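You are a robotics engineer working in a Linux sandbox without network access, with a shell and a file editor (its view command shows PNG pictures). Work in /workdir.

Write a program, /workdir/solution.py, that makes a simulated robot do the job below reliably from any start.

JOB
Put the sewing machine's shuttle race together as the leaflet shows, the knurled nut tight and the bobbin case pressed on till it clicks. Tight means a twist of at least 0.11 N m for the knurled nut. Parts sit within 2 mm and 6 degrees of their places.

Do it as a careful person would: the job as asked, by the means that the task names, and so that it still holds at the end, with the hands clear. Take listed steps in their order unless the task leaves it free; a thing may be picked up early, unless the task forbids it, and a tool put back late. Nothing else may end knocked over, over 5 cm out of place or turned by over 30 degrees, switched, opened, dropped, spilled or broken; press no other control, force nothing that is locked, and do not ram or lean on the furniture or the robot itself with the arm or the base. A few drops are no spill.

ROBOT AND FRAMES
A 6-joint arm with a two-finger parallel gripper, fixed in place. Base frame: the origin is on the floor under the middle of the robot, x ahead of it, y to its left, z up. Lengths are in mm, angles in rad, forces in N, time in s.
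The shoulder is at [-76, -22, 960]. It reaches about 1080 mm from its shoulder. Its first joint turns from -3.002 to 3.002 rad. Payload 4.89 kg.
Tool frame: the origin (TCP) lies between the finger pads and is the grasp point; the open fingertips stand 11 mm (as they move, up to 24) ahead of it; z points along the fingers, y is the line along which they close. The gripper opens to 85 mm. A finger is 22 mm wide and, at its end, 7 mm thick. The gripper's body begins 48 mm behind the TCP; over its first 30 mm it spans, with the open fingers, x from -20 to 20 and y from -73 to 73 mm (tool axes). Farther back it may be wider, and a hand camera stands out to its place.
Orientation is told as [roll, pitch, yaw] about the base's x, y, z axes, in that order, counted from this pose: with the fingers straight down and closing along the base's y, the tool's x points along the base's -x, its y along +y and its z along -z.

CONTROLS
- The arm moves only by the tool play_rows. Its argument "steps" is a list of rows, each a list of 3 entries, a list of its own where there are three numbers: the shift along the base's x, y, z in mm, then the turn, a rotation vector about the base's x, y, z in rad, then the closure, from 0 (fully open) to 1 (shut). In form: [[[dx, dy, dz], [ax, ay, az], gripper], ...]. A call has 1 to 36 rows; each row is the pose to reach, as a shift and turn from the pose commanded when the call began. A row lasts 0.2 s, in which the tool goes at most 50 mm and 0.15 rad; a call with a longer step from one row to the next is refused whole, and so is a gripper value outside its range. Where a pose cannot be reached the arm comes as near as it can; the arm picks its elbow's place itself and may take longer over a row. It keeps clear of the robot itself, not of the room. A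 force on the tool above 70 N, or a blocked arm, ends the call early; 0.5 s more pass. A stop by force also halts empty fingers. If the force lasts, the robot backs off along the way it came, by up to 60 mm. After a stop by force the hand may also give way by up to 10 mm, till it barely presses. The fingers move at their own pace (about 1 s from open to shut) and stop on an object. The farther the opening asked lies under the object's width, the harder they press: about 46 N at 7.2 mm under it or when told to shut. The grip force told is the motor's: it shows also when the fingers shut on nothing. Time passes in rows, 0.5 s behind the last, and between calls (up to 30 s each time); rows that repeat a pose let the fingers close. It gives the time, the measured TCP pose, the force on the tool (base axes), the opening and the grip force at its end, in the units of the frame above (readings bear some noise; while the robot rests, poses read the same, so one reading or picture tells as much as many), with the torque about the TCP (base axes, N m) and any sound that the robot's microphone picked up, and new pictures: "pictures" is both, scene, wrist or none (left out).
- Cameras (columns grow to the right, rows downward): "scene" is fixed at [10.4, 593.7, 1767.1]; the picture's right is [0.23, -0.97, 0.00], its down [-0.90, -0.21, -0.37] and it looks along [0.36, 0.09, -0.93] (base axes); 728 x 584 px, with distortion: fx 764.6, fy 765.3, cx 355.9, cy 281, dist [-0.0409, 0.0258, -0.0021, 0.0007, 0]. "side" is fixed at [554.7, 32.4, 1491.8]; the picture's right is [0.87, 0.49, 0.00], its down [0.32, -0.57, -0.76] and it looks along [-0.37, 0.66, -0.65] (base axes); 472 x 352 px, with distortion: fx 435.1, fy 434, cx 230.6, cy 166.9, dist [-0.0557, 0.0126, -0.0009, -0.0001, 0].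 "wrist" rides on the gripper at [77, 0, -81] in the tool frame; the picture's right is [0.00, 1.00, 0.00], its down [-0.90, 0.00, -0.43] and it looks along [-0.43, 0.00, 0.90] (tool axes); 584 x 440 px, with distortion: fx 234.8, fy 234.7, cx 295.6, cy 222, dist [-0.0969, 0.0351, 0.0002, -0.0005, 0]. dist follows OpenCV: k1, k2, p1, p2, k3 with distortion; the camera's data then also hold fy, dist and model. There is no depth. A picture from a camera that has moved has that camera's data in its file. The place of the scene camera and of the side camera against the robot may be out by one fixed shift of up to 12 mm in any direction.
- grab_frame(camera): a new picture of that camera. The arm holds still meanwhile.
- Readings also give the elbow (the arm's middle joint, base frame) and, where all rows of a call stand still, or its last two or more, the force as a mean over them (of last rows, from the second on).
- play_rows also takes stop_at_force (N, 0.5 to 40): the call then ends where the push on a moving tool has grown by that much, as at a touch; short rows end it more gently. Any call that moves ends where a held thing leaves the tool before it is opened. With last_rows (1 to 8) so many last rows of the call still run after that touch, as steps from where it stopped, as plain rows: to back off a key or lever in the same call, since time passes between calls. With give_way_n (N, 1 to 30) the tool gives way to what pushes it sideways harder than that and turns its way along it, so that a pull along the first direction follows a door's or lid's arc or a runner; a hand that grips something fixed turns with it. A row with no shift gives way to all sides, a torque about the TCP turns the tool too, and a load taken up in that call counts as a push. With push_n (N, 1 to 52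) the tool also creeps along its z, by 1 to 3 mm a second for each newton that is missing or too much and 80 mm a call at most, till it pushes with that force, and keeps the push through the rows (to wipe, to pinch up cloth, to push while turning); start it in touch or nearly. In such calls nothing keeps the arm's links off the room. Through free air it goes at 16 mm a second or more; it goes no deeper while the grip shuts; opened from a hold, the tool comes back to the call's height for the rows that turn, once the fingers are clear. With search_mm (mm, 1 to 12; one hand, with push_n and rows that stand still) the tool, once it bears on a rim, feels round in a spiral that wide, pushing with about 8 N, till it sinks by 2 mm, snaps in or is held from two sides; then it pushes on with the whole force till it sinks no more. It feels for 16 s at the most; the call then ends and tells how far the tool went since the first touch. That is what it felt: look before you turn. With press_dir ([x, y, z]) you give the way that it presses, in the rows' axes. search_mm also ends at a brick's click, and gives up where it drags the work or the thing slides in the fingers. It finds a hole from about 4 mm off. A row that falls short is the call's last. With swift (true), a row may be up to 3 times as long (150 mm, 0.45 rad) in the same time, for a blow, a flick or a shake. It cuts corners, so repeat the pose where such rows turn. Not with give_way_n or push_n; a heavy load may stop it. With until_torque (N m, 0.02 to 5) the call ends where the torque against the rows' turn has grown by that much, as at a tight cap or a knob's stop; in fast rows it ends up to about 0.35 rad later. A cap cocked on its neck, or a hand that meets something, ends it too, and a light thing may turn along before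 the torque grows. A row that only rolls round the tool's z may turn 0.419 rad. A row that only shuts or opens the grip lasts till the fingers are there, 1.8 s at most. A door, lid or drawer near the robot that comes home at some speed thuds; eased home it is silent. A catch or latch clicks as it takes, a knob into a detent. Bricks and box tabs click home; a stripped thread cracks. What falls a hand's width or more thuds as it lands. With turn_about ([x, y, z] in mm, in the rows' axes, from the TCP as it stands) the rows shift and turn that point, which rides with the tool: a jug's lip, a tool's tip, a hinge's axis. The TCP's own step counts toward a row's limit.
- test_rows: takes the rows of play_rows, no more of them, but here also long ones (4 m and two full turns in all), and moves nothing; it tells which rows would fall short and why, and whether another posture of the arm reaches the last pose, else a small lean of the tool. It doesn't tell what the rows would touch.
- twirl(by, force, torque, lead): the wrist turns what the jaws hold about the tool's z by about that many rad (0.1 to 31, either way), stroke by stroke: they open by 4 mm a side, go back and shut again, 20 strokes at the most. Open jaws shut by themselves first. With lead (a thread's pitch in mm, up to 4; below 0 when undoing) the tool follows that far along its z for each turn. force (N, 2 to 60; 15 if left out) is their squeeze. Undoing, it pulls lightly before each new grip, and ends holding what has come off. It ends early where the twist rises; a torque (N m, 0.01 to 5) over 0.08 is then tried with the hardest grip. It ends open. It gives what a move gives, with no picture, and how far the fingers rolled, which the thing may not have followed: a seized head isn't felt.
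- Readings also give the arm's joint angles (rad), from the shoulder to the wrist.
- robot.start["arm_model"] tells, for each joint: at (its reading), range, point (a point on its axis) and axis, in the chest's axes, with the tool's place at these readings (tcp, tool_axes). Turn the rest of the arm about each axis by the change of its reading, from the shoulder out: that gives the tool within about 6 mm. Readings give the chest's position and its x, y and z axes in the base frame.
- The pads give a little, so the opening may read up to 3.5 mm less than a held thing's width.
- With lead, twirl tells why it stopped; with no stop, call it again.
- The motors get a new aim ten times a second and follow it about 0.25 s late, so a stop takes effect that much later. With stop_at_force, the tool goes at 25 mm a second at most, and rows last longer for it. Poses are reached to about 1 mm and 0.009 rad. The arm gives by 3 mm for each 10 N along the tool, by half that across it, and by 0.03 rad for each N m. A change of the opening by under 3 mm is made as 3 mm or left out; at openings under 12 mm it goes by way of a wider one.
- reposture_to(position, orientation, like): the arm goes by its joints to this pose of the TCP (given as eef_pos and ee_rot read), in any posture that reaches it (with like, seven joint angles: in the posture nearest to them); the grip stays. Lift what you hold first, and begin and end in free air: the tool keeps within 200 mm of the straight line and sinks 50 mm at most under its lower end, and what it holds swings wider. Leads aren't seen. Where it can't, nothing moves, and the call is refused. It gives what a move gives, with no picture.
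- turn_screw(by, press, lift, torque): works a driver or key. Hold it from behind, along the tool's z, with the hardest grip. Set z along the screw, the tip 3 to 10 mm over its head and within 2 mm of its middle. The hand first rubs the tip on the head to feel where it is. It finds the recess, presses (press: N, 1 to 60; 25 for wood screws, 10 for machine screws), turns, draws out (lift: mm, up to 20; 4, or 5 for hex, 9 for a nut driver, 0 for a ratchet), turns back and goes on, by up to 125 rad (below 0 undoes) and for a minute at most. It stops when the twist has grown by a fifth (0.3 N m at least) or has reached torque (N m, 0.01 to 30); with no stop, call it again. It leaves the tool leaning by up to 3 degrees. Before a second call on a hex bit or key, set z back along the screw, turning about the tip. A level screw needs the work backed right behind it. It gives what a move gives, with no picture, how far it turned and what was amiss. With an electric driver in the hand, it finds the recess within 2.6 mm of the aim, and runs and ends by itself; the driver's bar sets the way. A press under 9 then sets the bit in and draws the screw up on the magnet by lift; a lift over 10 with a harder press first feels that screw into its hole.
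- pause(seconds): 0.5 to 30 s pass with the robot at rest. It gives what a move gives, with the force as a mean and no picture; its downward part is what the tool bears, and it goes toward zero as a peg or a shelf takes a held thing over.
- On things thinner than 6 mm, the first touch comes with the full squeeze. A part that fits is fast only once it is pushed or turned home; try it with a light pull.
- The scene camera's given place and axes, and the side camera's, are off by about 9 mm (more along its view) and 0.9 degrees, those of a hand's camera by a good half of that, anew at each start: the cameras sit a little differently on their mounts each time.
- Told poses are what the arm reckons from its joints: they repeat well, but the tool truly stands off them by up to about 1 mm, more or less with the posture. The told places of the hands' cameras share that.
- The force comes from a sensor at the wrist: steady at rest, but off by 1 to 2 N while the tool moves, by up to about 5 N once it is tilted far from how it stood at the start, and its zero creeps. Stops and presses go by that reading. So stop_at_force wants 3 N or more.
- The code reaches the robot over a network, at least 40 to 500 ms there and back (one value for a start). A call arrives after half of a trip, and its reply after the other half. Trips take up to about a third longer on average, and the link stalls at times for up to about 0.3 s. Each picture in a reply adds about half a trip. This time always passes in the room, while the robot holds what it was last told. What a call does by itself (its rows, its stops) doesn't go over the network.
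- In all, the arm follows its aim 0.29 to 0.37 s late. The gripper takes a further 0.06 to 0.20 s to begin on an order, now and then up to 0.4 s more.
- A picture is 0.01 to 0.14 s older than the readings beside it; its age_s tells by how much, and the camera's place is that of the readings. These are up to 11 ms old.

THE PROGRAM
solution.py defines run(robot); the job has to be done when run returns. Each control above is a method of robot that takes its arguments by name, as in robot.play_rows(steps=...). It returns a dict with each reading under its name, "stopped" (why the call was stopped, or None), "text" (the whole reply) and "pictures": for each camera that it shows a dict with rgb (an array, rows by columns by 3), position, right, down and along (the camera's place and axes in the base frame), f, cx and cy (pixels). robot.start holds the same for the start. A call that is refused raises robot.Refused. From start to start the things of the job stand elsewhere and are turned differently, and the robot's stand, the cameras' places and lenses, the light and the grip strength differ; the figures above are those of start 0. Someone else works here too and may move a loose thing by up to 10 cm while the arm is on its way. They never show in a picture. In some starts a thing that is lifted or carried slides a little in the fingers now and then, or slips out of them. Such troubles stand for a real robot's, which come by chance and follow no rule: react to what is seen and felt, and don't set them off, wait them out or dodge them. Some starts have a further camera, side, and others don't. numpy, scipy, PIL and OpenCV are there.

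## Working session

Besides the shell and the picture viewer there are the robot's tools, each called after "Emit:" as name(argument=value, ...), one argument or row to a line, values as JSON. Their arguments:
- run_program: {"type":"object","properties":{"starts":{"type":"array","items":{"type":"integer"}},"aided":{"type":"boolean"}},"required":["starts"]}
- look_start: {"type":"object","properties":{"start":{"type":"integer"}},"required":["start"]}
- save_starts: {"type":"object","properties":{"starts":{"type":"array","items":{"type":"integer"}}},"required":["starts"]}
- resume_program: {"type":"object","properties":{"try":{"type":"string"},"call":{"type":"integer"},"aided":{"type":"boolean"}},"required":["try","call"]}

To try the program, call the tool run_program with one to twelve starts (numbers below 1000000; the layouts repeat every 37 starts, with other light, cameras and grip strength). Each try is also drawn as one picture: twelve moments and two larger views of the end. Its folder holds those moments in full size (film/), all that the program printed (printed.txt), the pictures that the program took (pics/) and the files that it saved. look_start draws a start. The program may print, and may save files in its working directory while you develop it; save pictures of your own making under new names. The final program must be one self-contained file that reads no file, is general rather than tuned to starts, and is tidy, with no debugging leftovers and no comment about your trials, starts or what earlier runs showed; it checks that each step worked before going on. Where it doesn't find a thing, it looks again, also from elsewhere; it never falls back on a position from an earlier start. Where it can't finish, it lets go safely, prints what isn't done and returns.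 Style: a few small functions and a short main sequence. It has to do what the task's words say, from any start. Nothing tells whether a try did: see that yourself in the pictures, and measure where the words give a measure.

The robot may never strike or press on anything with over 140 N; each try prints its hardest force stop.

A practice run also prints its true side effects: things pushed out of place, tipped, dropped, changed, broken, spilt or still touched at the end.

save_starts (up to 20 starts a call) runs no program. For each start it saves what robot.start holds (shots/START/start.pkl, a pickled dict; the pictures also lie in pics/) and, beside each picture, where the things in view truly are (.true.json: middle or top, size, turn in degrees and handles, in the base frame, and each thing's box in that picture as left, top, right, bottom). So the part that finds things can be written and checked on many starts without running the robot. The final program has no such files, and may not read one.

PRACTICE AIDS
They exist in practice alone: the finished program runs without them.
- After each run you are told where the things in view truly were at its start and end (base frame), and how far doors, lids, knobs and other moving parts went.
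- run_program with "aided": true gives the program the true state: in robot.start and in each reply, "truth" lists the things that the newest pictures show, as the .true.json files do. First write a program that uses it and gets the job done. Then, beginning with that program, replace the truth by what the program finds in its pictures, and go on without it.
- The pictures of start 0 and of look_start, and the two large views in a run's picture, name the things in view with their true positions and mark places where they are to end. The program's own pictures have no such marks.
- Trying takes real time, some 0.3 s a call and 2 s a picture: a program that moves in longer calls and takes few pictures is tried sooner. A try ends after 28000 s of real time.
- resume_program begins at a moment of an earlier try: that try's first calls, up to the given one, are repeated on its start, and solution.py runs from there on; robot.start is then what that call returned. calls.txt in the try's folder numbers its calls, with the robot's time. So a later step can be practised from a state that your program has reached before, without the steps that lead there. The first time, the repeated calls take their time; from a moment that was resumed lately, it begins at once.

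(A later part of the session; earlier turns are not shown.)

View /workdir/v/a.png

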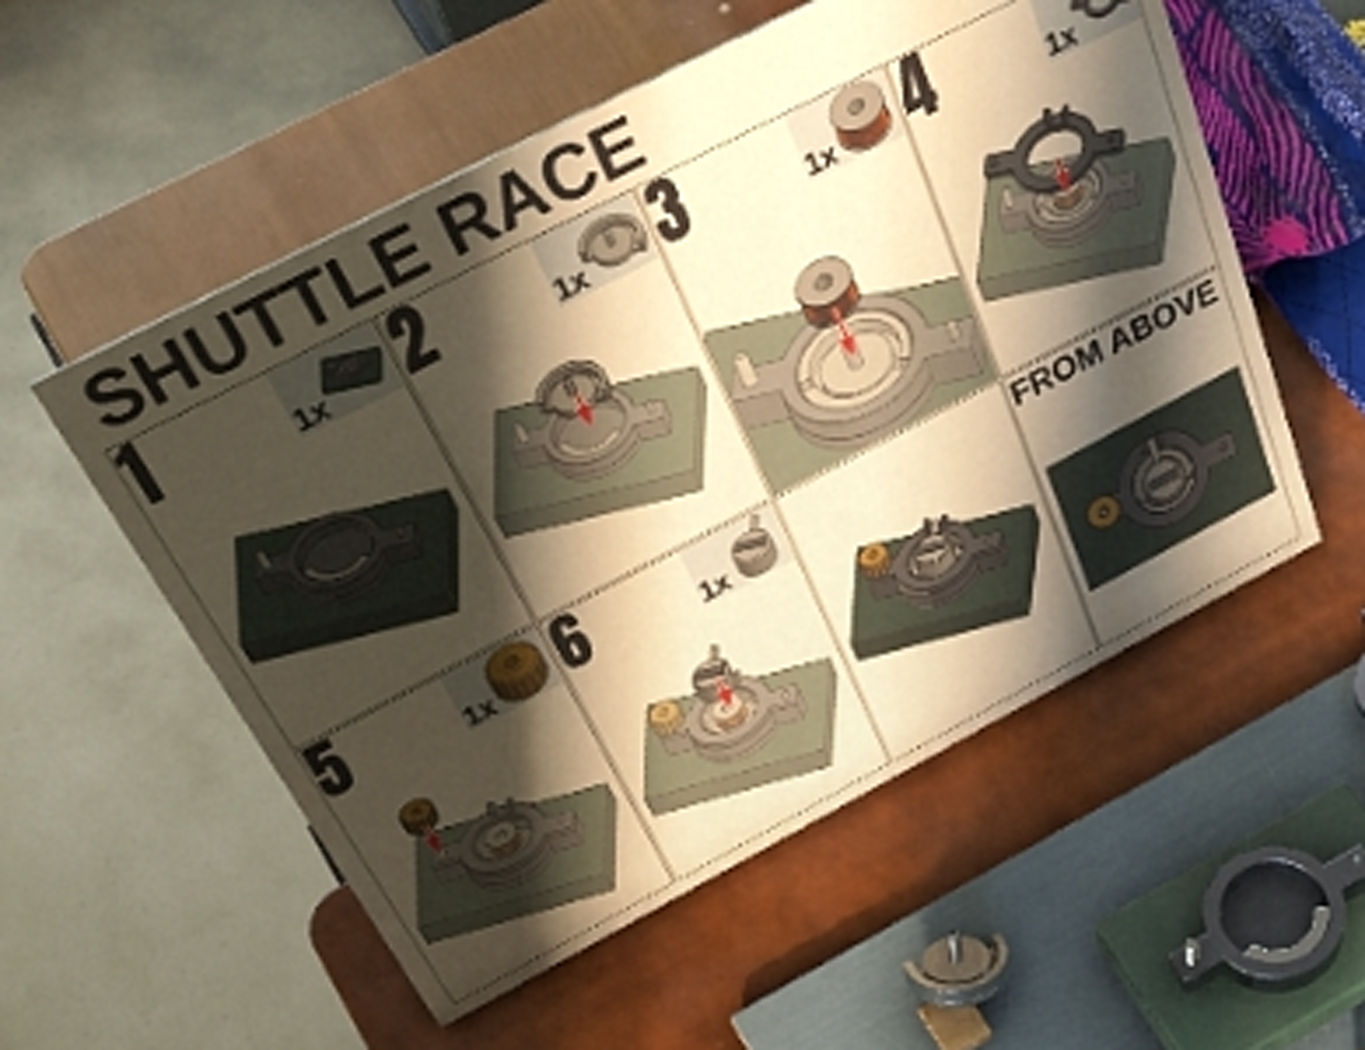

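View /workdir/v/b.png

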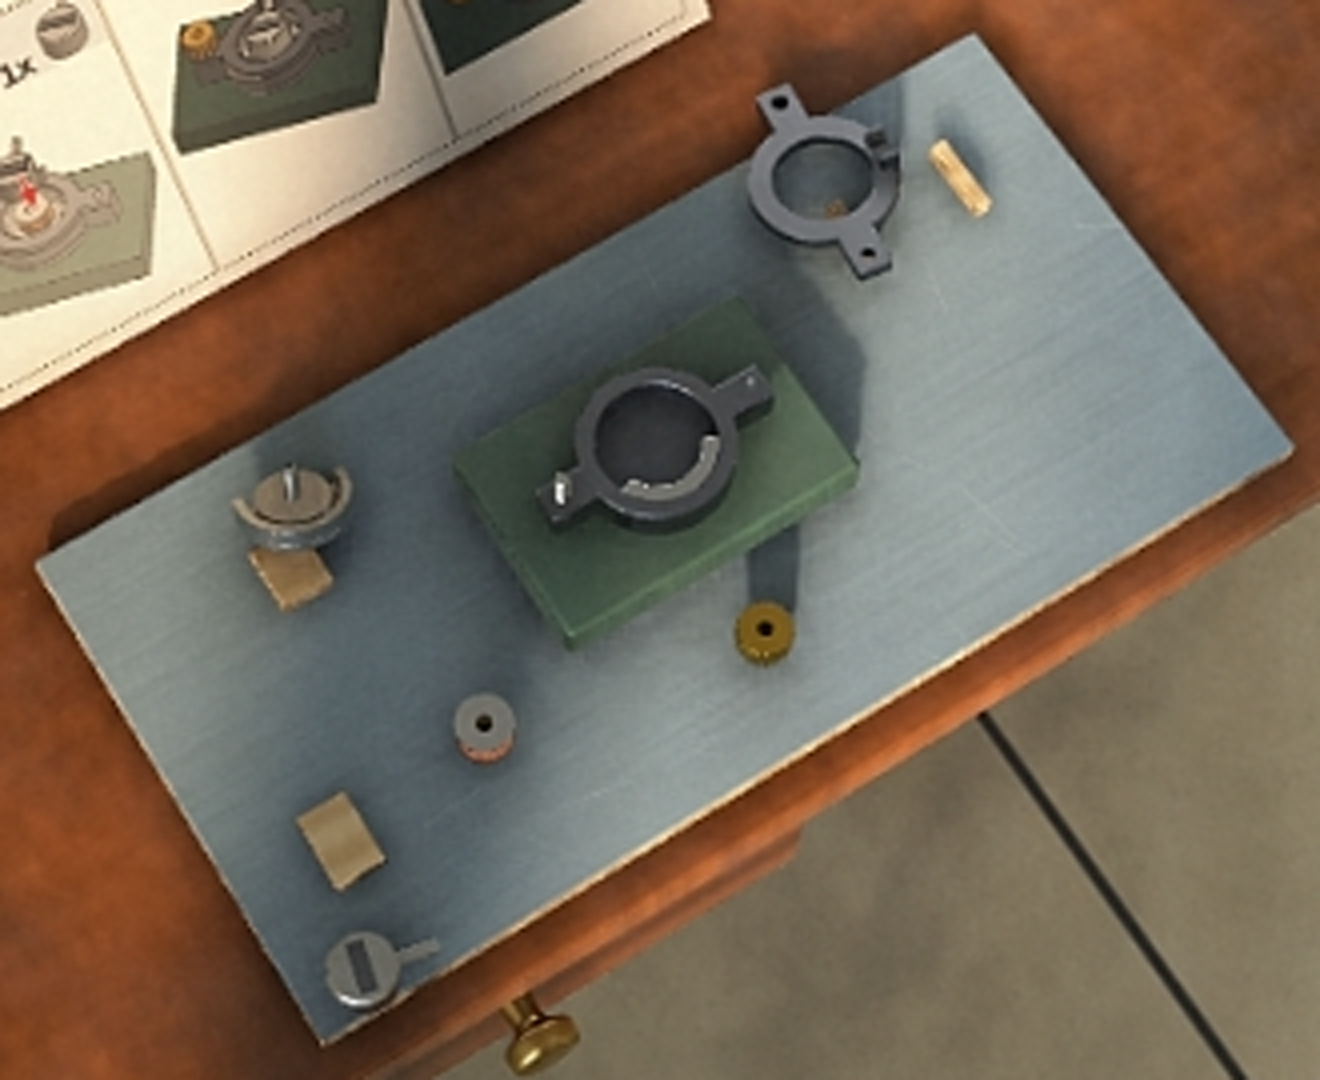

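Emit:
save_starts(
  starts=[20,21,22,23,24,25,26,27,28,29,30,31,32,33,34,35,36,37,38,39],
)

```text
shots/20: start.pkl, pics/000_scene.true.json, pics/000_wrist.true.json, pics/000_side.true.json
shots/21: start.pkl, pics/000_scene.true.json, pics/000_wrist.true.json, pics/000_side.true.json
shots/22: start.pkl, pics/000_scene.true.json, pics/000_wrist.true.json, pics/000_side.true.json
shots/23: start.pkl, pics/000_scene.true.json, pics/000_wrist.true.json, pics/000_side.true.json
shots/24: start.pkl, pics/000_scene.true.json, pics/000_wrist.true.json, pics/000_side.true.json
shots/25: start.pkl, pics/000_scene.true.json, pics/000_wrist.true.json, pics/000_side.true.json
shots/26: start.pkl, pics/000_scene.true.json, pics/000_wrist.true.json, pics/000_side.true.json
shots/27: start.pkl, pics/000_scene.true.json, pics/000_wrist.true.json, pics/000_side.true.json
shots/28: start.pkl, pics/000_scene.true.json, pics/000_wrist.true.json, pics/000_side.true.json
shots/29: start.pkl, pics/000_scene.true.json, pics/000_wrist.true.json, pics/000_side.true.json
shots/30: start.pkl, pics/000_scene.true.json, pics/000_wrist.true.json, pics/000_side.true.json
shots/31: start.pkl, pics/000_scene.true.json, pics/000_wrist.true.json, pics/000_side.true.json
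shots/32: start.pkl, pics/000_scene.true.json, pics/000_wrist.true.json, pics/000_side.true.json
shots/33: start.pkl, pics/000_scene.true.json, pics/000_wrist.true.json, pics/000_side.true.json
shots/34: start.pkl, pics/000_scene.true.json, pics/000_wrist.true.json, pics/000_side.true.json
shots/35: start.pkl, pics/000_scene.true.json, pics/000_wrist.true.json, pics/000_side.true.json
shots/36: start.pkl, pics/000_scene.true.json, pics/000_wrist.true.json, pics/000_side.true.json
shots/37: start.pkl, pics/000_scene.true.json, pics/000_wrist.true.json, pics/000_side.true.json
shots/38: start.pkl, pics/000_scene.true.json, pics/000_wrist.true.json, pics/000_side.true.json
shots/39: start.pkl, pics/000_scene.true.json, pics/000_wrist.true.json, pics/000_side.true.json
```

```bash
cd /workdir; cat > summ.py <<'E'
import pickle, json, numpy as np, sys
for i in range(40):
    s=pickle.load(open(f'shots/{i}/start.pkl','rb'))
    T={}
    for c in s['pictures']:
        for t in json.load(open(f'shots/{i}/pics/000_{c}.true.json'))['things']: T[t['name']]=t
    b=T['orange bobbin']; a=np.radians(b['yaw']); R=np.array([[np.cos(a),-np.sin(a)],[np.sin(a),np.cos(a)]])
    o=np.array(b['centre'][:2])-R@np.array([-100,-50]) 
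    out=f"{i:2d} {len(s['pictures'])} blk{np.round(o).astype(int)} {b['yaw']:.0f} sh{np.round(s['arm_model']['point'][0]).astype(int)[:1]} cz{s['chest position'][2]:.0f}"
    for n in ['shuttle hook','race ring','knurled nut','bobbin case']:
        t=T.get(n)
        if t is None: out+=' | none'; continue
        l=R.T@(np.array(t['centre'][:2])-o)
        out+=f" | {n.split()[1][:4]} {l[0]:4.0f},{l[1]:4.0f},{t['centre'][2]:.0f} y{(t['yaw']-b['yaw']+180)%360-180:4.0f} t{t['tilt']:3d}"
    print(out, [k for k in T if k not in ('shuttle hook','race ring','knurled nut','bobbin case','orange bobbin','shuttle race block','shuttle race work board')])
E
python3 summ.py
```

```text
 0 3 blk[414 654] -45 sh[60] cz960 | hook -113,  56,783 y 171 t 26 | ring  114,  65,778 y -99 t 10 | nut   -2, -71,775 y-150 t  0 | case -171,-101,776 y-102 t  0 []
 1 3 blk[905 120] -90 sh[60] cz960 | hook  -65, -98,777 y -88 t  0 | ring  225, -64,770 y 167 t  7 | nut  128, -92,775 y 120 t  0 | case -193,  62,776 y-138 t  0 []
 2 3 blk[590 619] -45 sh[60] cz960 | hook  199, -72,777 y  68 t  0 | ring  207,  48,771 y -92 t 15 | nut   83, -85,775 y  46 t  0 | case -238, -61,767 y -80 t180 []
 3 3 blk[484 725] -45 sh[60] cz960 | hook   98, -98,777 y -12 t  0 | ring  -30, -86,773 y  -3 t  0 | nut  228, -34,766 y -84 t  0 | case -253, -68,767 y-166 t  0 []
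 4 3 blk[520 619] -45 sh[60] cz960 | hook -198, -85,777 y 108 t  0 | ring  150, -86,773 y-149 t  0 | nut  268,  55,766 y-178 t  0 | case -238,  64,767 y  34 t180 []
 5 3 blk[449 548] -45 sh[60] cz960 | hook   53,-100,777 y -62 t  0 | ring  165, -58,773 y-136 t  0 | nut  196, 135,766 y  80 t  0 | case   19,  76,776 y -86 t  0 []
 6 3 blk[555 654] -45 sh[60] cz960 | hook  165, 113,768 y 123 t  0 | ring -183,  -7,773 y  39 t  0 | nut  176, -61,775 y -89 t  0 | case   55,  99,767 y-153 t  0 []
 7 3 blk[413 655] -45 sh[60] cz960 | hook   37, 117,768 y  -8 t  0 | ring  203,  11,773 y-149 t 12 | nut  -36,  67,775 y 160 t  0 | case -224, -43,767 y 163 t  0 []
 8 3 blk[484 654] -45 sh[60] cz960 | hook -251, -37,768 y  45 t  0 | ring  226,  88,769 y -94 t 10 | nut  163, 123,766 y  31 t  0 | case  -99,  87,776 y 100 t  0 []
 9 3 blk[520 619] -45 sh[60] cz960 | hook -224,  14,768 y  31 t  0 | ring   -6,  88,773 y   6 t  0 | nut -157,  31,775 y  40 t  0 | case   24, -75,776 y 178 t  0 []
10 3 blk[449 619] -45 sh[60] cz960 | hook  -96,  83,777 y-150 t  0 | ring  227,  -4,769 y 137 t  8 | nut  -43, 107,767 y-178 t 90 | case -192,  55,776 y  37 t  0 []
11 3 blk[905  20] -90 sh[60] cz960 | hook -156,  61,777 y -20 t  0 | ring  221, -18,769 y  82 t 11 | nut  160, -26,775 y-131 t  0 | case -209, -31,767 y-123 t  0 []
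12 3 blk[414 654] -45 sh[60] cz960 | hook -241, -60,768 y  61 t  0 | ring  142,  83,773 y-153 t  0 | nut  -47, 112,767 y  -7 t 90 | case  125, -94,776 y -78 t  0 []
13 3 blk[378 619] -45 sh[60] cz960 | hook -236,  30,768 y 172 t  0 | ring  150,   7,778 y -40 t  9 | nut   43,-104,775 y 171 t  0 | case -114,  19,779 y -97 t 26 []
14 3 blk[905  70] -90 sh[60] cz960 | hook -249,  -7,768 y  92 t  0 | ring  213,  40,771 y-144 t 10 | nut   11, -69,775 y  69 t  0 | case -183, -98,776 y -18 t  0 []
15 3 blk[905 120] -90 sh[60] cz960 | hook  141,  32,782 y -67 t 17 | ring   -6,  95,772 y   0 t 17 | nut  213, -35,767 y  91 t 90 | case  123, -61,776 y 166 t  0 []
16 3 blk[449 548] -45 sh[60] cz960 | hook  -99,  86,777 y  15 t  0 | ring  181, 104,771 y  61 t  9 | nut  248,  -6,766 y 124 t  0 | case -167, -18,776 y  88 t  0 ['left table drawer']
17 3 blk[484 654] -45 sh[60] cz960 | hook  -40, -79,777 y -53 t  0 | ring   79, 102,770 y   4 t 14 | nut  166, -97,775 y-138 t  0 | case -154,  45,777 y  66 t 90 []
18 3 blk[519 690] -45 sh[60] cz960 | hook -196,  84,777 y -23 t  0 | ring  148,  92,773 y -19 t 20 | nut  153, -71,775 y  34 t  0 | case   18, -92,776 y -25 t  0 []
19 3 blk[905 170] -90 sh[60] cz960 | hook  114,  64,783 y  19 t 20 | ring  146, -45,773 y-140 t  0 | nut -117,-100,775 y  79 t  0 | case  -55, -78,776 y  47 t  0 []
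20 3 blk[484 654] -45 sh[60] cz960 | hook -166,   2,777 y  43 t  0 | ring  170,  -1,777 y-160 t  9 | nut  248,  57,766 y -96 t  0 | case -183, -83,776 y-163 t  0 []
21 3 blk[555 654] -45 sh[60] cz960 | hook -109,  77,777 y -68 t  0 | ring  129,  -9,777 y 131 t  9 | nut  263,  41,766 y  87 t  0 | case -232,  29,767 y 127 t  0 []
22 3 blk[413 655] -45 sh[60] cz960 | hook   97,  47,782 y 109 t 17 | ring  227, -33,769 y-120 t 10 | nut -191,  63,775 y  -8 t  0 | case   92, 111,767 y   1 t  0 []
23 3 blk[414 725] -45 sh[60] cz960 | hook -168, 103,773 y-163 t 21 | ring  164,  51,778 y 128 t 10 | nut  161,-103,775 y 155 t  0 | case -226, -51,767 y -98 t  0 []
24 3 blk[414 584] -45 sh[60] cz960 | hook -239, -51,768 y 127 t  0 | ring  198, -37,773 y 138 t  0 | nut   18,  88,775 y -13 t  0 | case -152, 135,767 y -91 t180 []
25 3 blk[520 619] -45 sh[60] cz960 | hook -232,  -5,768 y 129 t  0 | ring  157,  28,778 y -60 t 11 | nut  -70, -95,775 y 173 t  0 | case -168, -95,776 y 116 t  0 []
26 3 blk[449 690] -45 sh[60] cz960 | hook  -89, -98,777 y 103 t  0 | ring  152,  63,778 y -90 t 10 | nut  -88,  21,775 y -86 t  0 | case -218,  57,767 y   7 t  0 []
27 3 blk[378 619] -45 sh[60] cz960 | hook  191, -28,777 y 151 t  0 | ring    8, 106,770 y 177 t 12 | nut  171, -86,775 y  74 t  0 | case -101, 103,767 y-103 t  0 []
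28 3 blk[449 619] -45 sh[60] cz960 | hook  -52,  80,777 y-103 t  0 | ring  228, -66,769 y  54 t  9 | nut  164, 148,766 y -60 t  0 | case -188,  43,776 y-101 t  0 []
29 3 blk[520 619] -45 sh[60] cz960 | hook -222, -63,773 y  40 t 13 | ring  222,  -8,769 y -90 t 11 | nut  -81,-103,775 y 163 t  0 | case  137, -90,776 y  -2 t  0 []
30 3 blk[343 654] -45 sh[60] cz960 | hook -213, -53,774 y 129 t 19 | ring  205, -39,772 y 162 t 10 | nut  162, 156,766 y  81 t  0 | case -195,  20,776 y-110 t  0 []
31 3 blk[378 619] -45 sh[60] cz960 | hook -237, -53,768 y  77 t  0 | ring  203, -87,772 y  22 t 11 | nut  116,-107,775 y 167 t  0 | case -235,  74,768 y 100 t 90 []
32 3 blk[520 548] -45 sh[60] cz960 | hook -121,-102,777 y  13 t  0 | ring -150,  45,779 y  -4 t  7 | nut -280, -51,766 y  85 t  0 | case   53, -97,776 y 177 t  0 []
33 3 blk[905  70] -90 sh[60] cz960 | hook -222, -49,768 y -56 t  0 | ring  132, -30,773 y  -9 t  0 | nut  250, -71,766 y  26 t  0 | case -212,  51,767 y-157 t  0 []
34 3 blk[414 584] -45 sh[60] cz960 | hook -239,  10,768 y-126 t  0 | ring  225,  44,769 y  54 t  9 | nut  195, -87,775 y 123 t  0 | case  -51, 135,767 y  95 t180 []
35 3 blk[414 654] -45 sh[60] cz960 | hook  130, -86,777 y 131 t  0 | ring  206,  64,772 y 139 t 12 | nut  -19,-109,775 y 120 t  0 | case -197, -71,776 y  15 t  0 []
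36 3 blk[520 619] -45 sh[60] cz960 | hook  123,  56,783 y-174 t 18 | ring  198, -51,773 y 171 t  0 | nut -184,  21,775 y -96 t  0 | case   85, -87,776 y -27 t  0 []
37 3 blk[414 654] -45 sh[60] cz960 | hook -113,  56,783 y 171 t 26 | ring  114,  65,778 y -99 t 10 | nut   -2, -71,775 y-150 t  0 | case -171,-101,776 y-102 t  0 []
38 3 blk[905 120] -90 sh[60] cz960 | hook  -65, -98,777 y -88 t  0 | ring  225, -64,770 y 167 t  7 | nut  128, -92,775 y 120 t  0 | case -193,  62,776 y-138 t  0 []
39 3 blk[590 619] -45 sh[60] cz960 | hook  199, -72,777 y  68 t  0 | ring  207,  48,771 y -92 t 15 | nut   83, -85,775 y  46 t  0 | case -238, -61,767 y -80 t180 []
```

```bash
cd /workdir; cat > devlib.py <<'E'
import pickle, json, numpy as np, cv2
def project(cam,P):
    P=np.asarray(P,float)-np.asarray(cam['position'])
    x=P@np.asarray(cam['right']); y=P@np.asarray(cam['down']); z=P@np.asarray(cam['along'])
    x=x/z;y=y/z; k1,k2,p1,p2,k3=cam['dist']; r2=x*x+y*y; d=1+k1*r2+k2*r2*r2+k3*r2**3
    return np.stack([cam['f']*(x*d+2*p1*x*y+p2*(r2+2*x*x))+cam['cx'], cam['fy']*(y*d+p1*(r2+2*y*y)+2*p2*x*y)+cam['cy']],-1)
def start(i): return pickle.load(open(f'/workdir/shots/{i}/start.pkl','rb'))
def truth(i):
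    T={}
    for c in ('scene','wrist','side'):
        try:
            for t in json.load(open(f'/workdir/shots/{i}/pics/000_{c}.true.json'))['things']: T[t['name']]=t
        except FileNotFoundError: pass
    return T
def block(i):
    b=truth(i)['orange bobbin']; a=np.radians(b['yaw']); R=np.array([[np.cos(a),-np.sin(a)],[np.sin(a),np.cos(a)]])
    return np.array(b['centre'][:2])-R@np.array([-100,-50]),a
def ortho(cam,o,a,z,xr,yr,s):
    xs=np.arange(xr[0],xr[1],1/s); ys=np.arange(yr[1],yr[0],-1/s)
    X,Y=np.meshgrid(xs,ys); P=np.stack([o[0]+np.cos(a)*X-np.sin(a)*Y,o[1]+np.sin(a)*X+np.cos(a)*Y,np.full_like(X,z)],-1)
    uv=project(cam,P).astype(np.float32)
    return cv2.remap(cam['rgb'],uv[...,0],uv[...,1],cv2.INTER_CUBIC)
E
python3 -c "
from devlib import *
for k in range(0,37,10):
    ims=[]
    for i in range(k,k+10):
        o,a=block(i); im=ortho(start(i)['pictures']['scene'],o,a,770,(-330,330),(-160,200),1.1)[...,::-1].copy()
        cv2.putText(im,str(i),(5,25),0,0.9,(0,255,255),2); ims.append(im)
    cv2.imwrite(f'v/lay{k}.png',np.vstack([np.hstack(ims[j:j+2]) for j in range(0,10,2)]))
"
```

```text
(no output)
```

View /workdir/v/lay0.png

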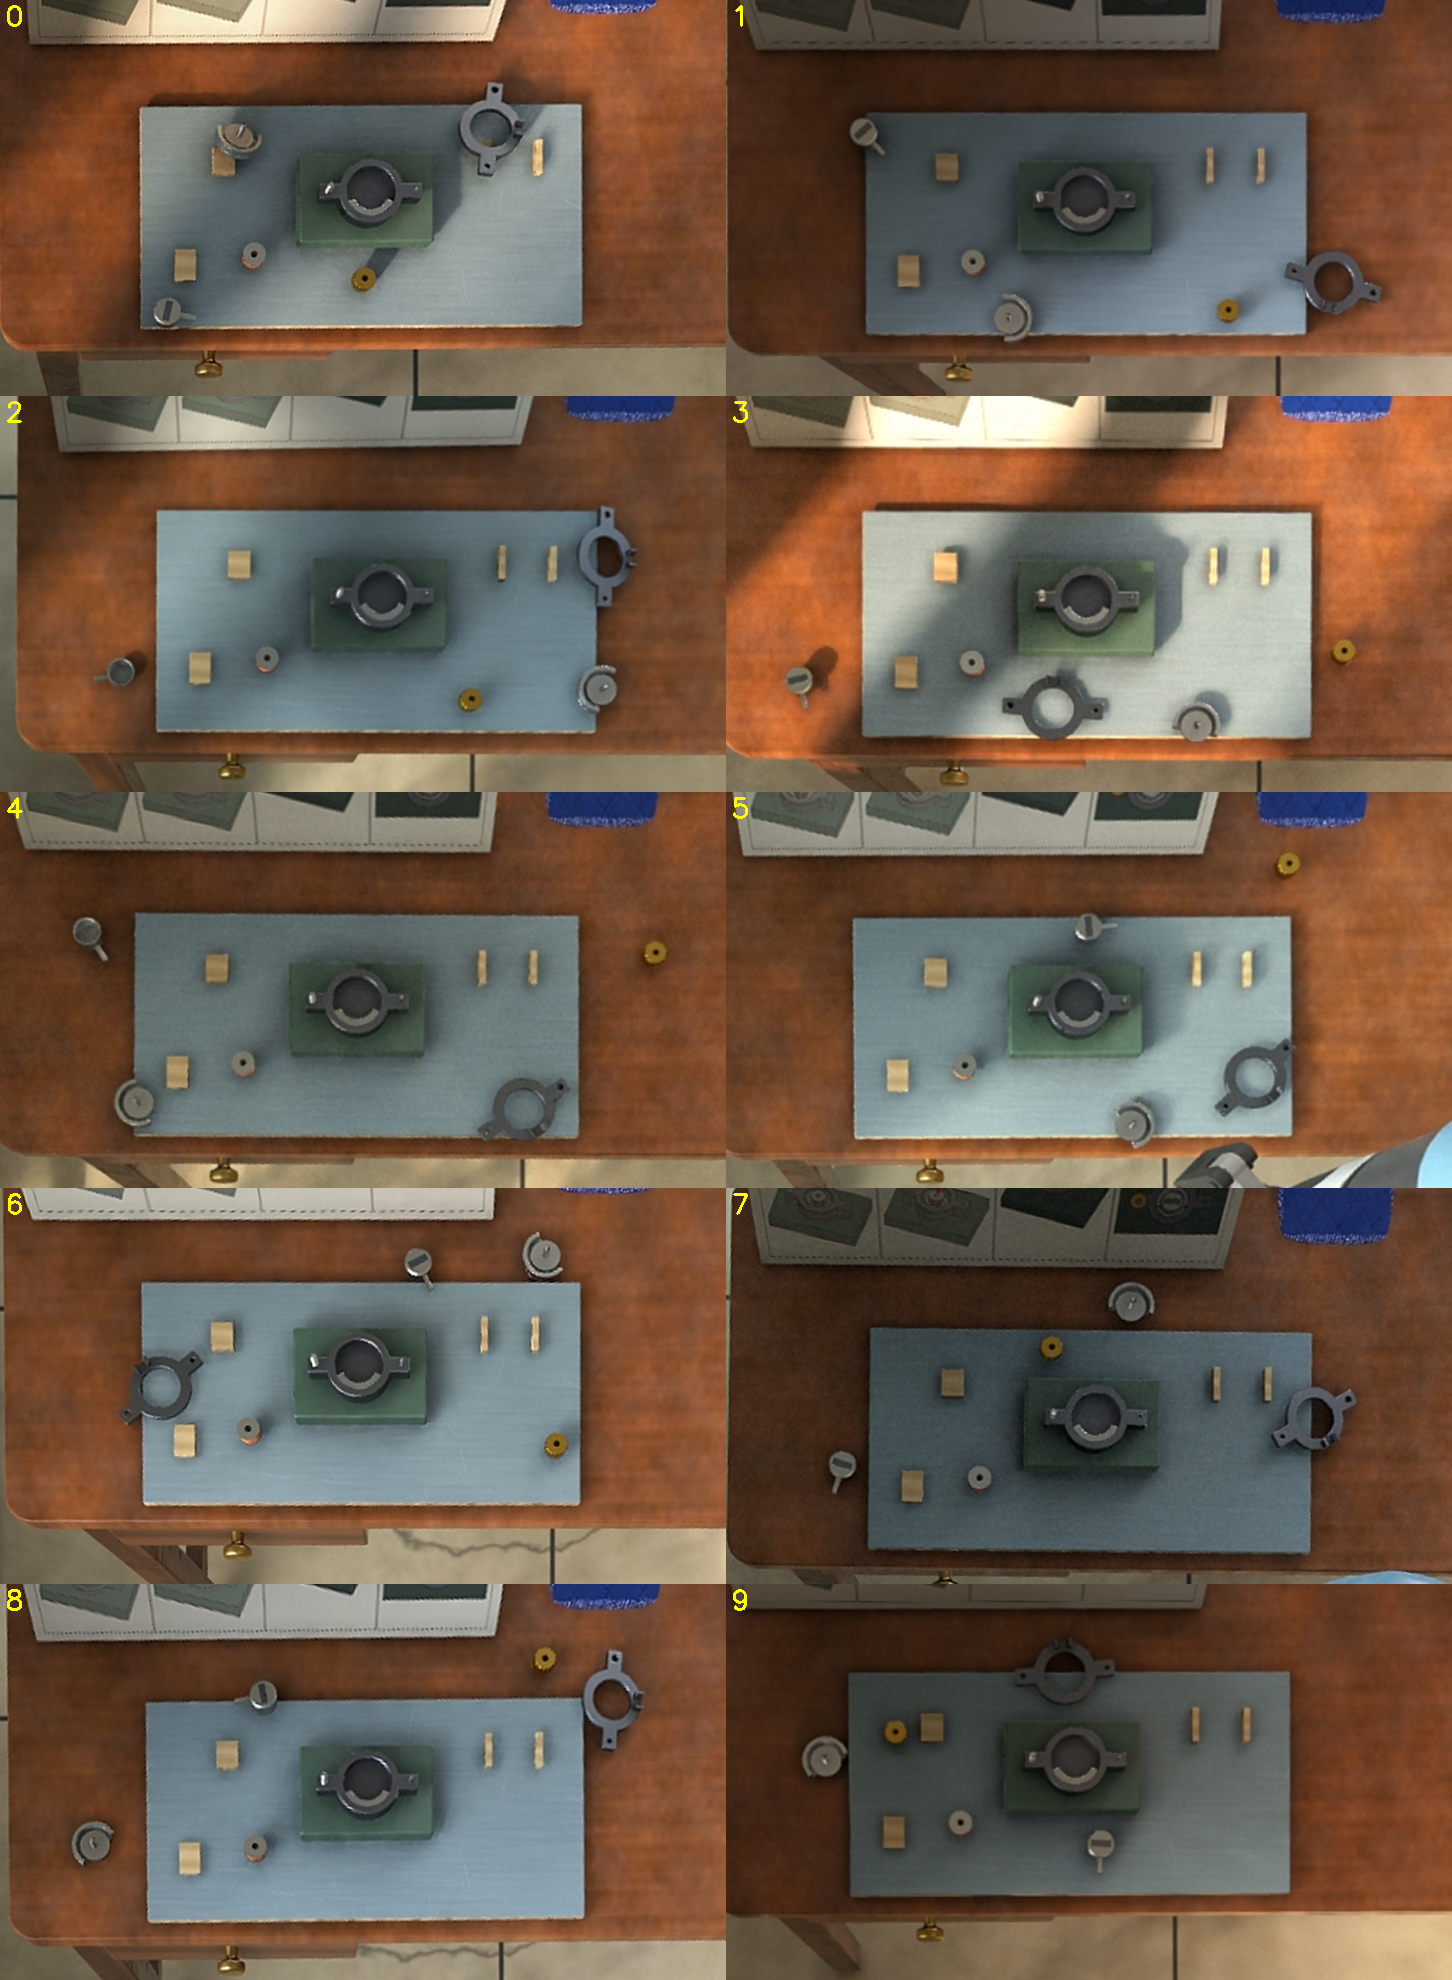

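View /workdir/v/lay10.png

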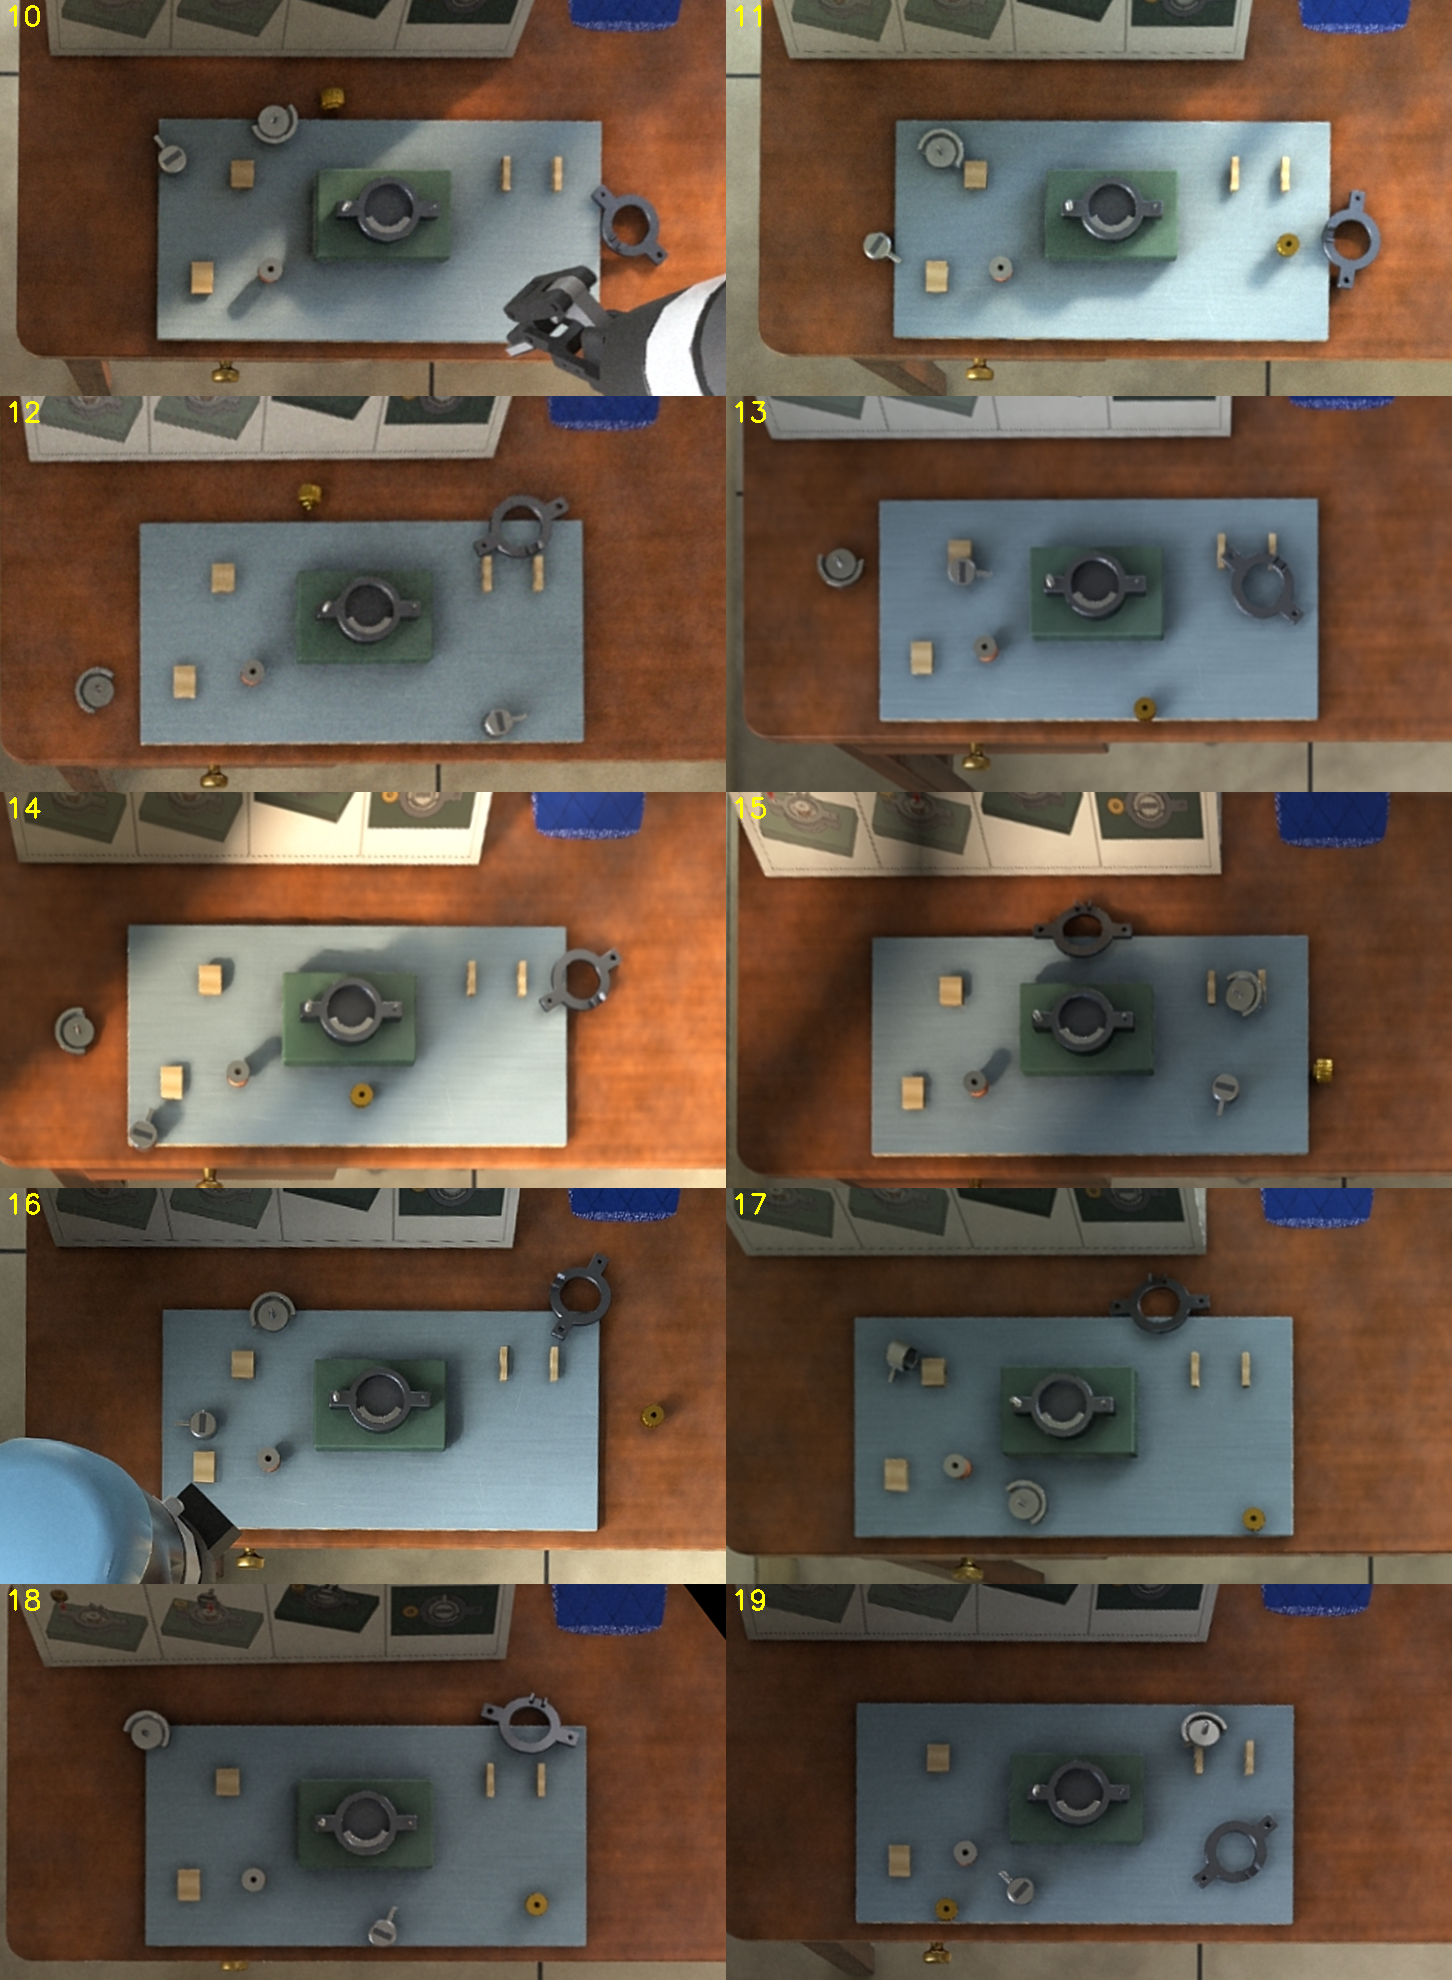

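```bash
cd /workdir; which gcc cc g++ clang; python3 --version; pip list 2>/dev/null | head -40
cat > solution.py <<'E'
import numpy as np, pickle
from scipy.spatial.transform import Rotation as Rot
DOWN=np.diag([-1.,1,-1])
def rz(a): return Rot.from_rotvec([0,0,a]).as_matrix()
def ry(a): return Rot.from_rotvec([0,a,0]).as_matrix()
class Arm:
    def __init__(s,robot):
        s.robot=robot; s.log=[]; s.take(robot.start); s.grip=0.
    def take(s,r):
        s.r=r; s.p=np.array(r['eef_pos'],float); s.R=Rot.from_euler('xyz',r['ee_rot']).as_matrix()@DOWN
        s.log.append(r); return r
    def go(s,p,R,pic='none',**kw):
        d=np.array(p)-s.p; w=Rot.from_matrix(R@s.R.T).as_rotvec()
        n=int(max(np.linalg.norm(d)/40,np.linalg.norm(w)/0.14))+1
        rows=[[list(d*k/n),list(w*k/n),s.grip] for k in list(range(1,n+1))+[n]]
        r=s.take(s.robot.play_rows(steps=rows,pictures=pic,**kw))
        print('go',np.round(p,1),'err',np.round(s.p-p,2),np.round(Rot.from_matrix(s.R@R.T).as_rotvec(),4),r['stopped'],r['clock'],r['joint angles'],r['wrist_force'])
        return r
def run(robot):
    a=Arm(robot)
    T={t['name']:t for t in robot.start['truth']}
    b=T['orange bobbin']; yaw=np.radians(b['yaw']); o=np.array([*b['centre'][:2],767])-rz(yaw)@[-100,-50,0]
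    base=yaw+np.pi/2
    R=rz(base)@DOWN
    a.go(o+rz(yaw)@[0,-60,260],R,'both')
    print(a.r['text'])
    tg=[(o+[0,0,40],'block')]+[(np.array(T[n]['centre']),n) for n in T if n in('shuttle hook','orange bobbin','race ring','knurled nut','bobbin case')]
    for c,n in tg:
        for dy,off,tilt in [(0,55,0),(0,15,0),(1.1,35,0),(-1.1,35,0),(0.5,0,-0.5),(-0.5,0,-0.5)]:
            R=rz(base+dy)@ry(tilt)@DOWN
            p=c+rz(base+dy)@[off,0,0]; p[2]=max(c[2]+32,835 if n=='block' or tilt or np.linalg.norm(p[:2]-o[:2])<125 else 0)
            if tilt: p=c+rz(base+dy)@[-10,0,0]; p[2]=c[2]+70
            a.go([*a.p[:2],max(a.p[2],860)],a.R)
            a.go([*p[:2],max(860,p[2])],R)
            r=a.go(p,R,'wrist'); r['tag']=n
    a.go([*a.p[:2],950],rz(base)@DOWN)
    pickle.dump(a.log,open('log.pkl','wb'))
E
```

```text
Python 3.13.15which: no gcc in (/usr/local/sbin:/usr/local/bin:/usr/sbin:/usr/bin:/sbin:/bin)
which: no cc in (/usr/local/sbin:/usr/local/bin:/usr/sbin:/usr/bin:/sbin:/bin)
which: no g++ in (/usr/local/sbin:/usr/local/bin:/usr/sbin:/usr/bin:/sbin:/bin)
which: no clang in (/usr/local/sbin:/usr/local/bin:/usr/sbin:/usr/bin:/sbin:/bin)
```

Emit:
run_program(
  starts=[3],
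  aided=true,
)

```text
start 3: the program ran to its end; ended at 216 s after 110 calls; force stops 0; side effects: none; picture: runs/003_start3/film.png
truly, at the start (base frame, mm): shuttle hook middle [484.0, 586.0, 777.0], turned -57.0 degrees; orange bobbin middle [378.0, 760.0, 781.0], turned -45.0 degrees; race ring middle [402.0, 685.0, 773.0], turned -48.0 degrees; knurled nut middle [621.0, 539.0, 766.0], turned -129.0 degrees; bobbin case middle [257.0, 855.0, 767.0], turned 149.0 degrees
truly, at the end (base frame, mm): shuttle hook middle [484.0, 586.0, 777.0], turned -57.0 degrees; orange bobbin middle [378.0, 760.0, 781.0], turned -45.0 degrees; race ring middle [402.0, 685.0, 773.0], turned -48.0 degrees; knurled nut middle [621.0, 539.0, 766.0], turned -129.0 degrees; bobbin case middle [257.0, 855.0, 767.0], turned 149.0 degrees; shuttle race block middle [484.0, 725.0, 792.0], turned -45.0 degrees; left table drawer middle [397.0, 821.0, 666.0], slid to 0.0 (shut 0.0, open 240.0); shuttle race work board middle [477.0, 718.0, 768.0], turned -45.0 degrees; shuttle race leaflet middle [594.0, 962.0, 891.0], turned -45.0 degrees
truly, parts that move: left table drawer slides from 0 (shut) to 240 (open) mm: 0 at the start, 0 to 0 on the way, 0 at the end; table leaf turns from 0 (shut) to 119 (open) degrees: -0 at the start, -0 to -0 on the way, -0 at the end; needle bar slides from -3 (shut) to 29 (open) mm: 29 at the start, 29 to 29 on the way, 29 at the end; thread tension dial turns from -120 (shut) to 120 (open) degrees: 0 at the start, 0 to 0 on the way, 0 at the end
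59, 1.367, 0.0, 0.065, 1.447, 1.576, 0.382] [0.1, 0.2, -0.6]
go [295.9 893.9 799. ] err [-0.29 -1.29 -0.3 ] [ 0.0035 -0.0007 -0.0014] None 183.3 [1.168, 1.449, 0.0, 0.051, 1.501, 1.571, 0.382] [0.2, -0.1, -0.2]
go [295.6 892.6 860. ] err [ -0.5  -0.5 -51.3] [0. 0. 0.] None 184.6 [1.168, 1.445, 0.0, 0.03, 1.478, 1.571, 0.384] [0.3, -0.1, -0.1]
go [267.6 865.6 860. ] err [ 0.19 -0.01  0.6 ] [0.     0.     0.0066] None 186.2 [1.183, 1.155, 0.0, 0.489, 1.646, 1.571, 0.391] [0.2, 0.1, -0.3]
go [267.6 865.6 799. ] err [ 0.29 -0.41 -0.4 ] [ 0.0014 -0.0014 -0.0014] None 187.8 [1.183, 1.192, 0.0, 0.574, 1.768, 1.571, 0.4] [0.2, 0.1, -0.1]
go [267.9 865.2 860. ] err [0.  0.3 0. ] [0.0014 0.0014 0.    ] None 189.6 [1.183, 1.155, 0.0, 0.492, 1.649, 1.571, 0.4] [0.2, 0.2, -0.3]
go [246.2 888.3 860. ] err [0.33 0.12 0.5 ] [ 0.0006 -0.0019 -0.0004] None 192.3 [1.216, 1.271, 0.0, 0.258, 1.529, 1.571, -0.67] [0.3, 0.0, 0.3]
go [246.2 888.3 799. ] err [-0.07 -0.08 -0.3 ] [ 0.      0.     -0.0004] None 193.9 [1.216, 1.283, 0.0, 0.391, 1.674, 1.571, -0.668] [0.3, 0.1, 0.0]
go [246.1 888.2 860. ] err [-0.5 -0.1  0.3] [ 0.0006 -0.0019 -0.    ] None 195.6 [1.216, 1.265, 0.0, 0.267, 1.534, 1.571, -0.667] [-0.5, -0.1, -0.1]
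go [290.3 844.2 860. ] err [ 0.22  0.23 -0.6 ] [ 0.0012  0.0038 -0.0014] None 200.0 [1.15, 1.091, 0.0, 0.621, 1.71, 1.567, 1.464] [0.1, 0.2, -0.2]
go [290.3 844.2 799. ] err [-0.08 -0.17  0.2 ] [ 0.0038 -0.0012  0.0006] None 201.5 [1.15, 1.133, 0.0, 0.696, 1.831, 1.571, 1.464] [-0.1, 0.0, 0.0]
go [290.2 844.  860. ] err [ 0.2  0.1 -0.1] [0. 0. 0.] None 203.2 [1.15, 1.086, 0.0, 0.632, 1.719, 1.571, 1.464] [-0.2, 0.1, -0.2]
go [254.2 845.4 860. ] err [0.02 0.4  0.1 ] [-0.0008 -0.0062  0.0012] None 206.7 [1.176, 0.86, 0.0, 1.281, 2.641, 1.522, -0.099] [1.4, 0.7, 0.3]
go [254.2 845.4 837. ] err [ 0.02 -0.9  -0.2 ] [0.0046 0.0014 0.001 ] None 208.0 [1.173, 0.89, 0.0, 1.299, 2.69, 1.513, -0.098] [1.3, 1.2, 0.5]
go [254.2 844.5 860. ] err [-0.1 -0.1  0.1] [0. 0. 0.] None 209.5 [1.173, 0.859, 0.0, 1.29, 2.649, 1.513, -0.098] [1.6, 0.4, 0.3]
go [247.4 852.2 860. ] err [0.1  1.12 0.5 ] [ 0.0011  0.0024 -0.0004] None 212.2 [1.314, 0.984, 0.0, 0.976, 2.236, 1.99, 0.97] [-0.6, 1.2, -0.5]
go [247.4 852.2 837. ] err [-0.   -0.68 -0.5 ] [ 0.0011  0.0024 -0.0004] None 213.6 [1.314, 1.007, 0.0, 0.998, 2.281, 1.99, 0.969] [-0.8, 1.0, 0.2]
go [247.4 851.5 950. ] err [-0.7 -0.3  0.1] [0.0007 0.0021 0.0006] None 216.1 [1.199, 1.056, 0.0, 0.457, 1.511, 1.569, 0.415] [0.1, 0.4, -0.1]
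```

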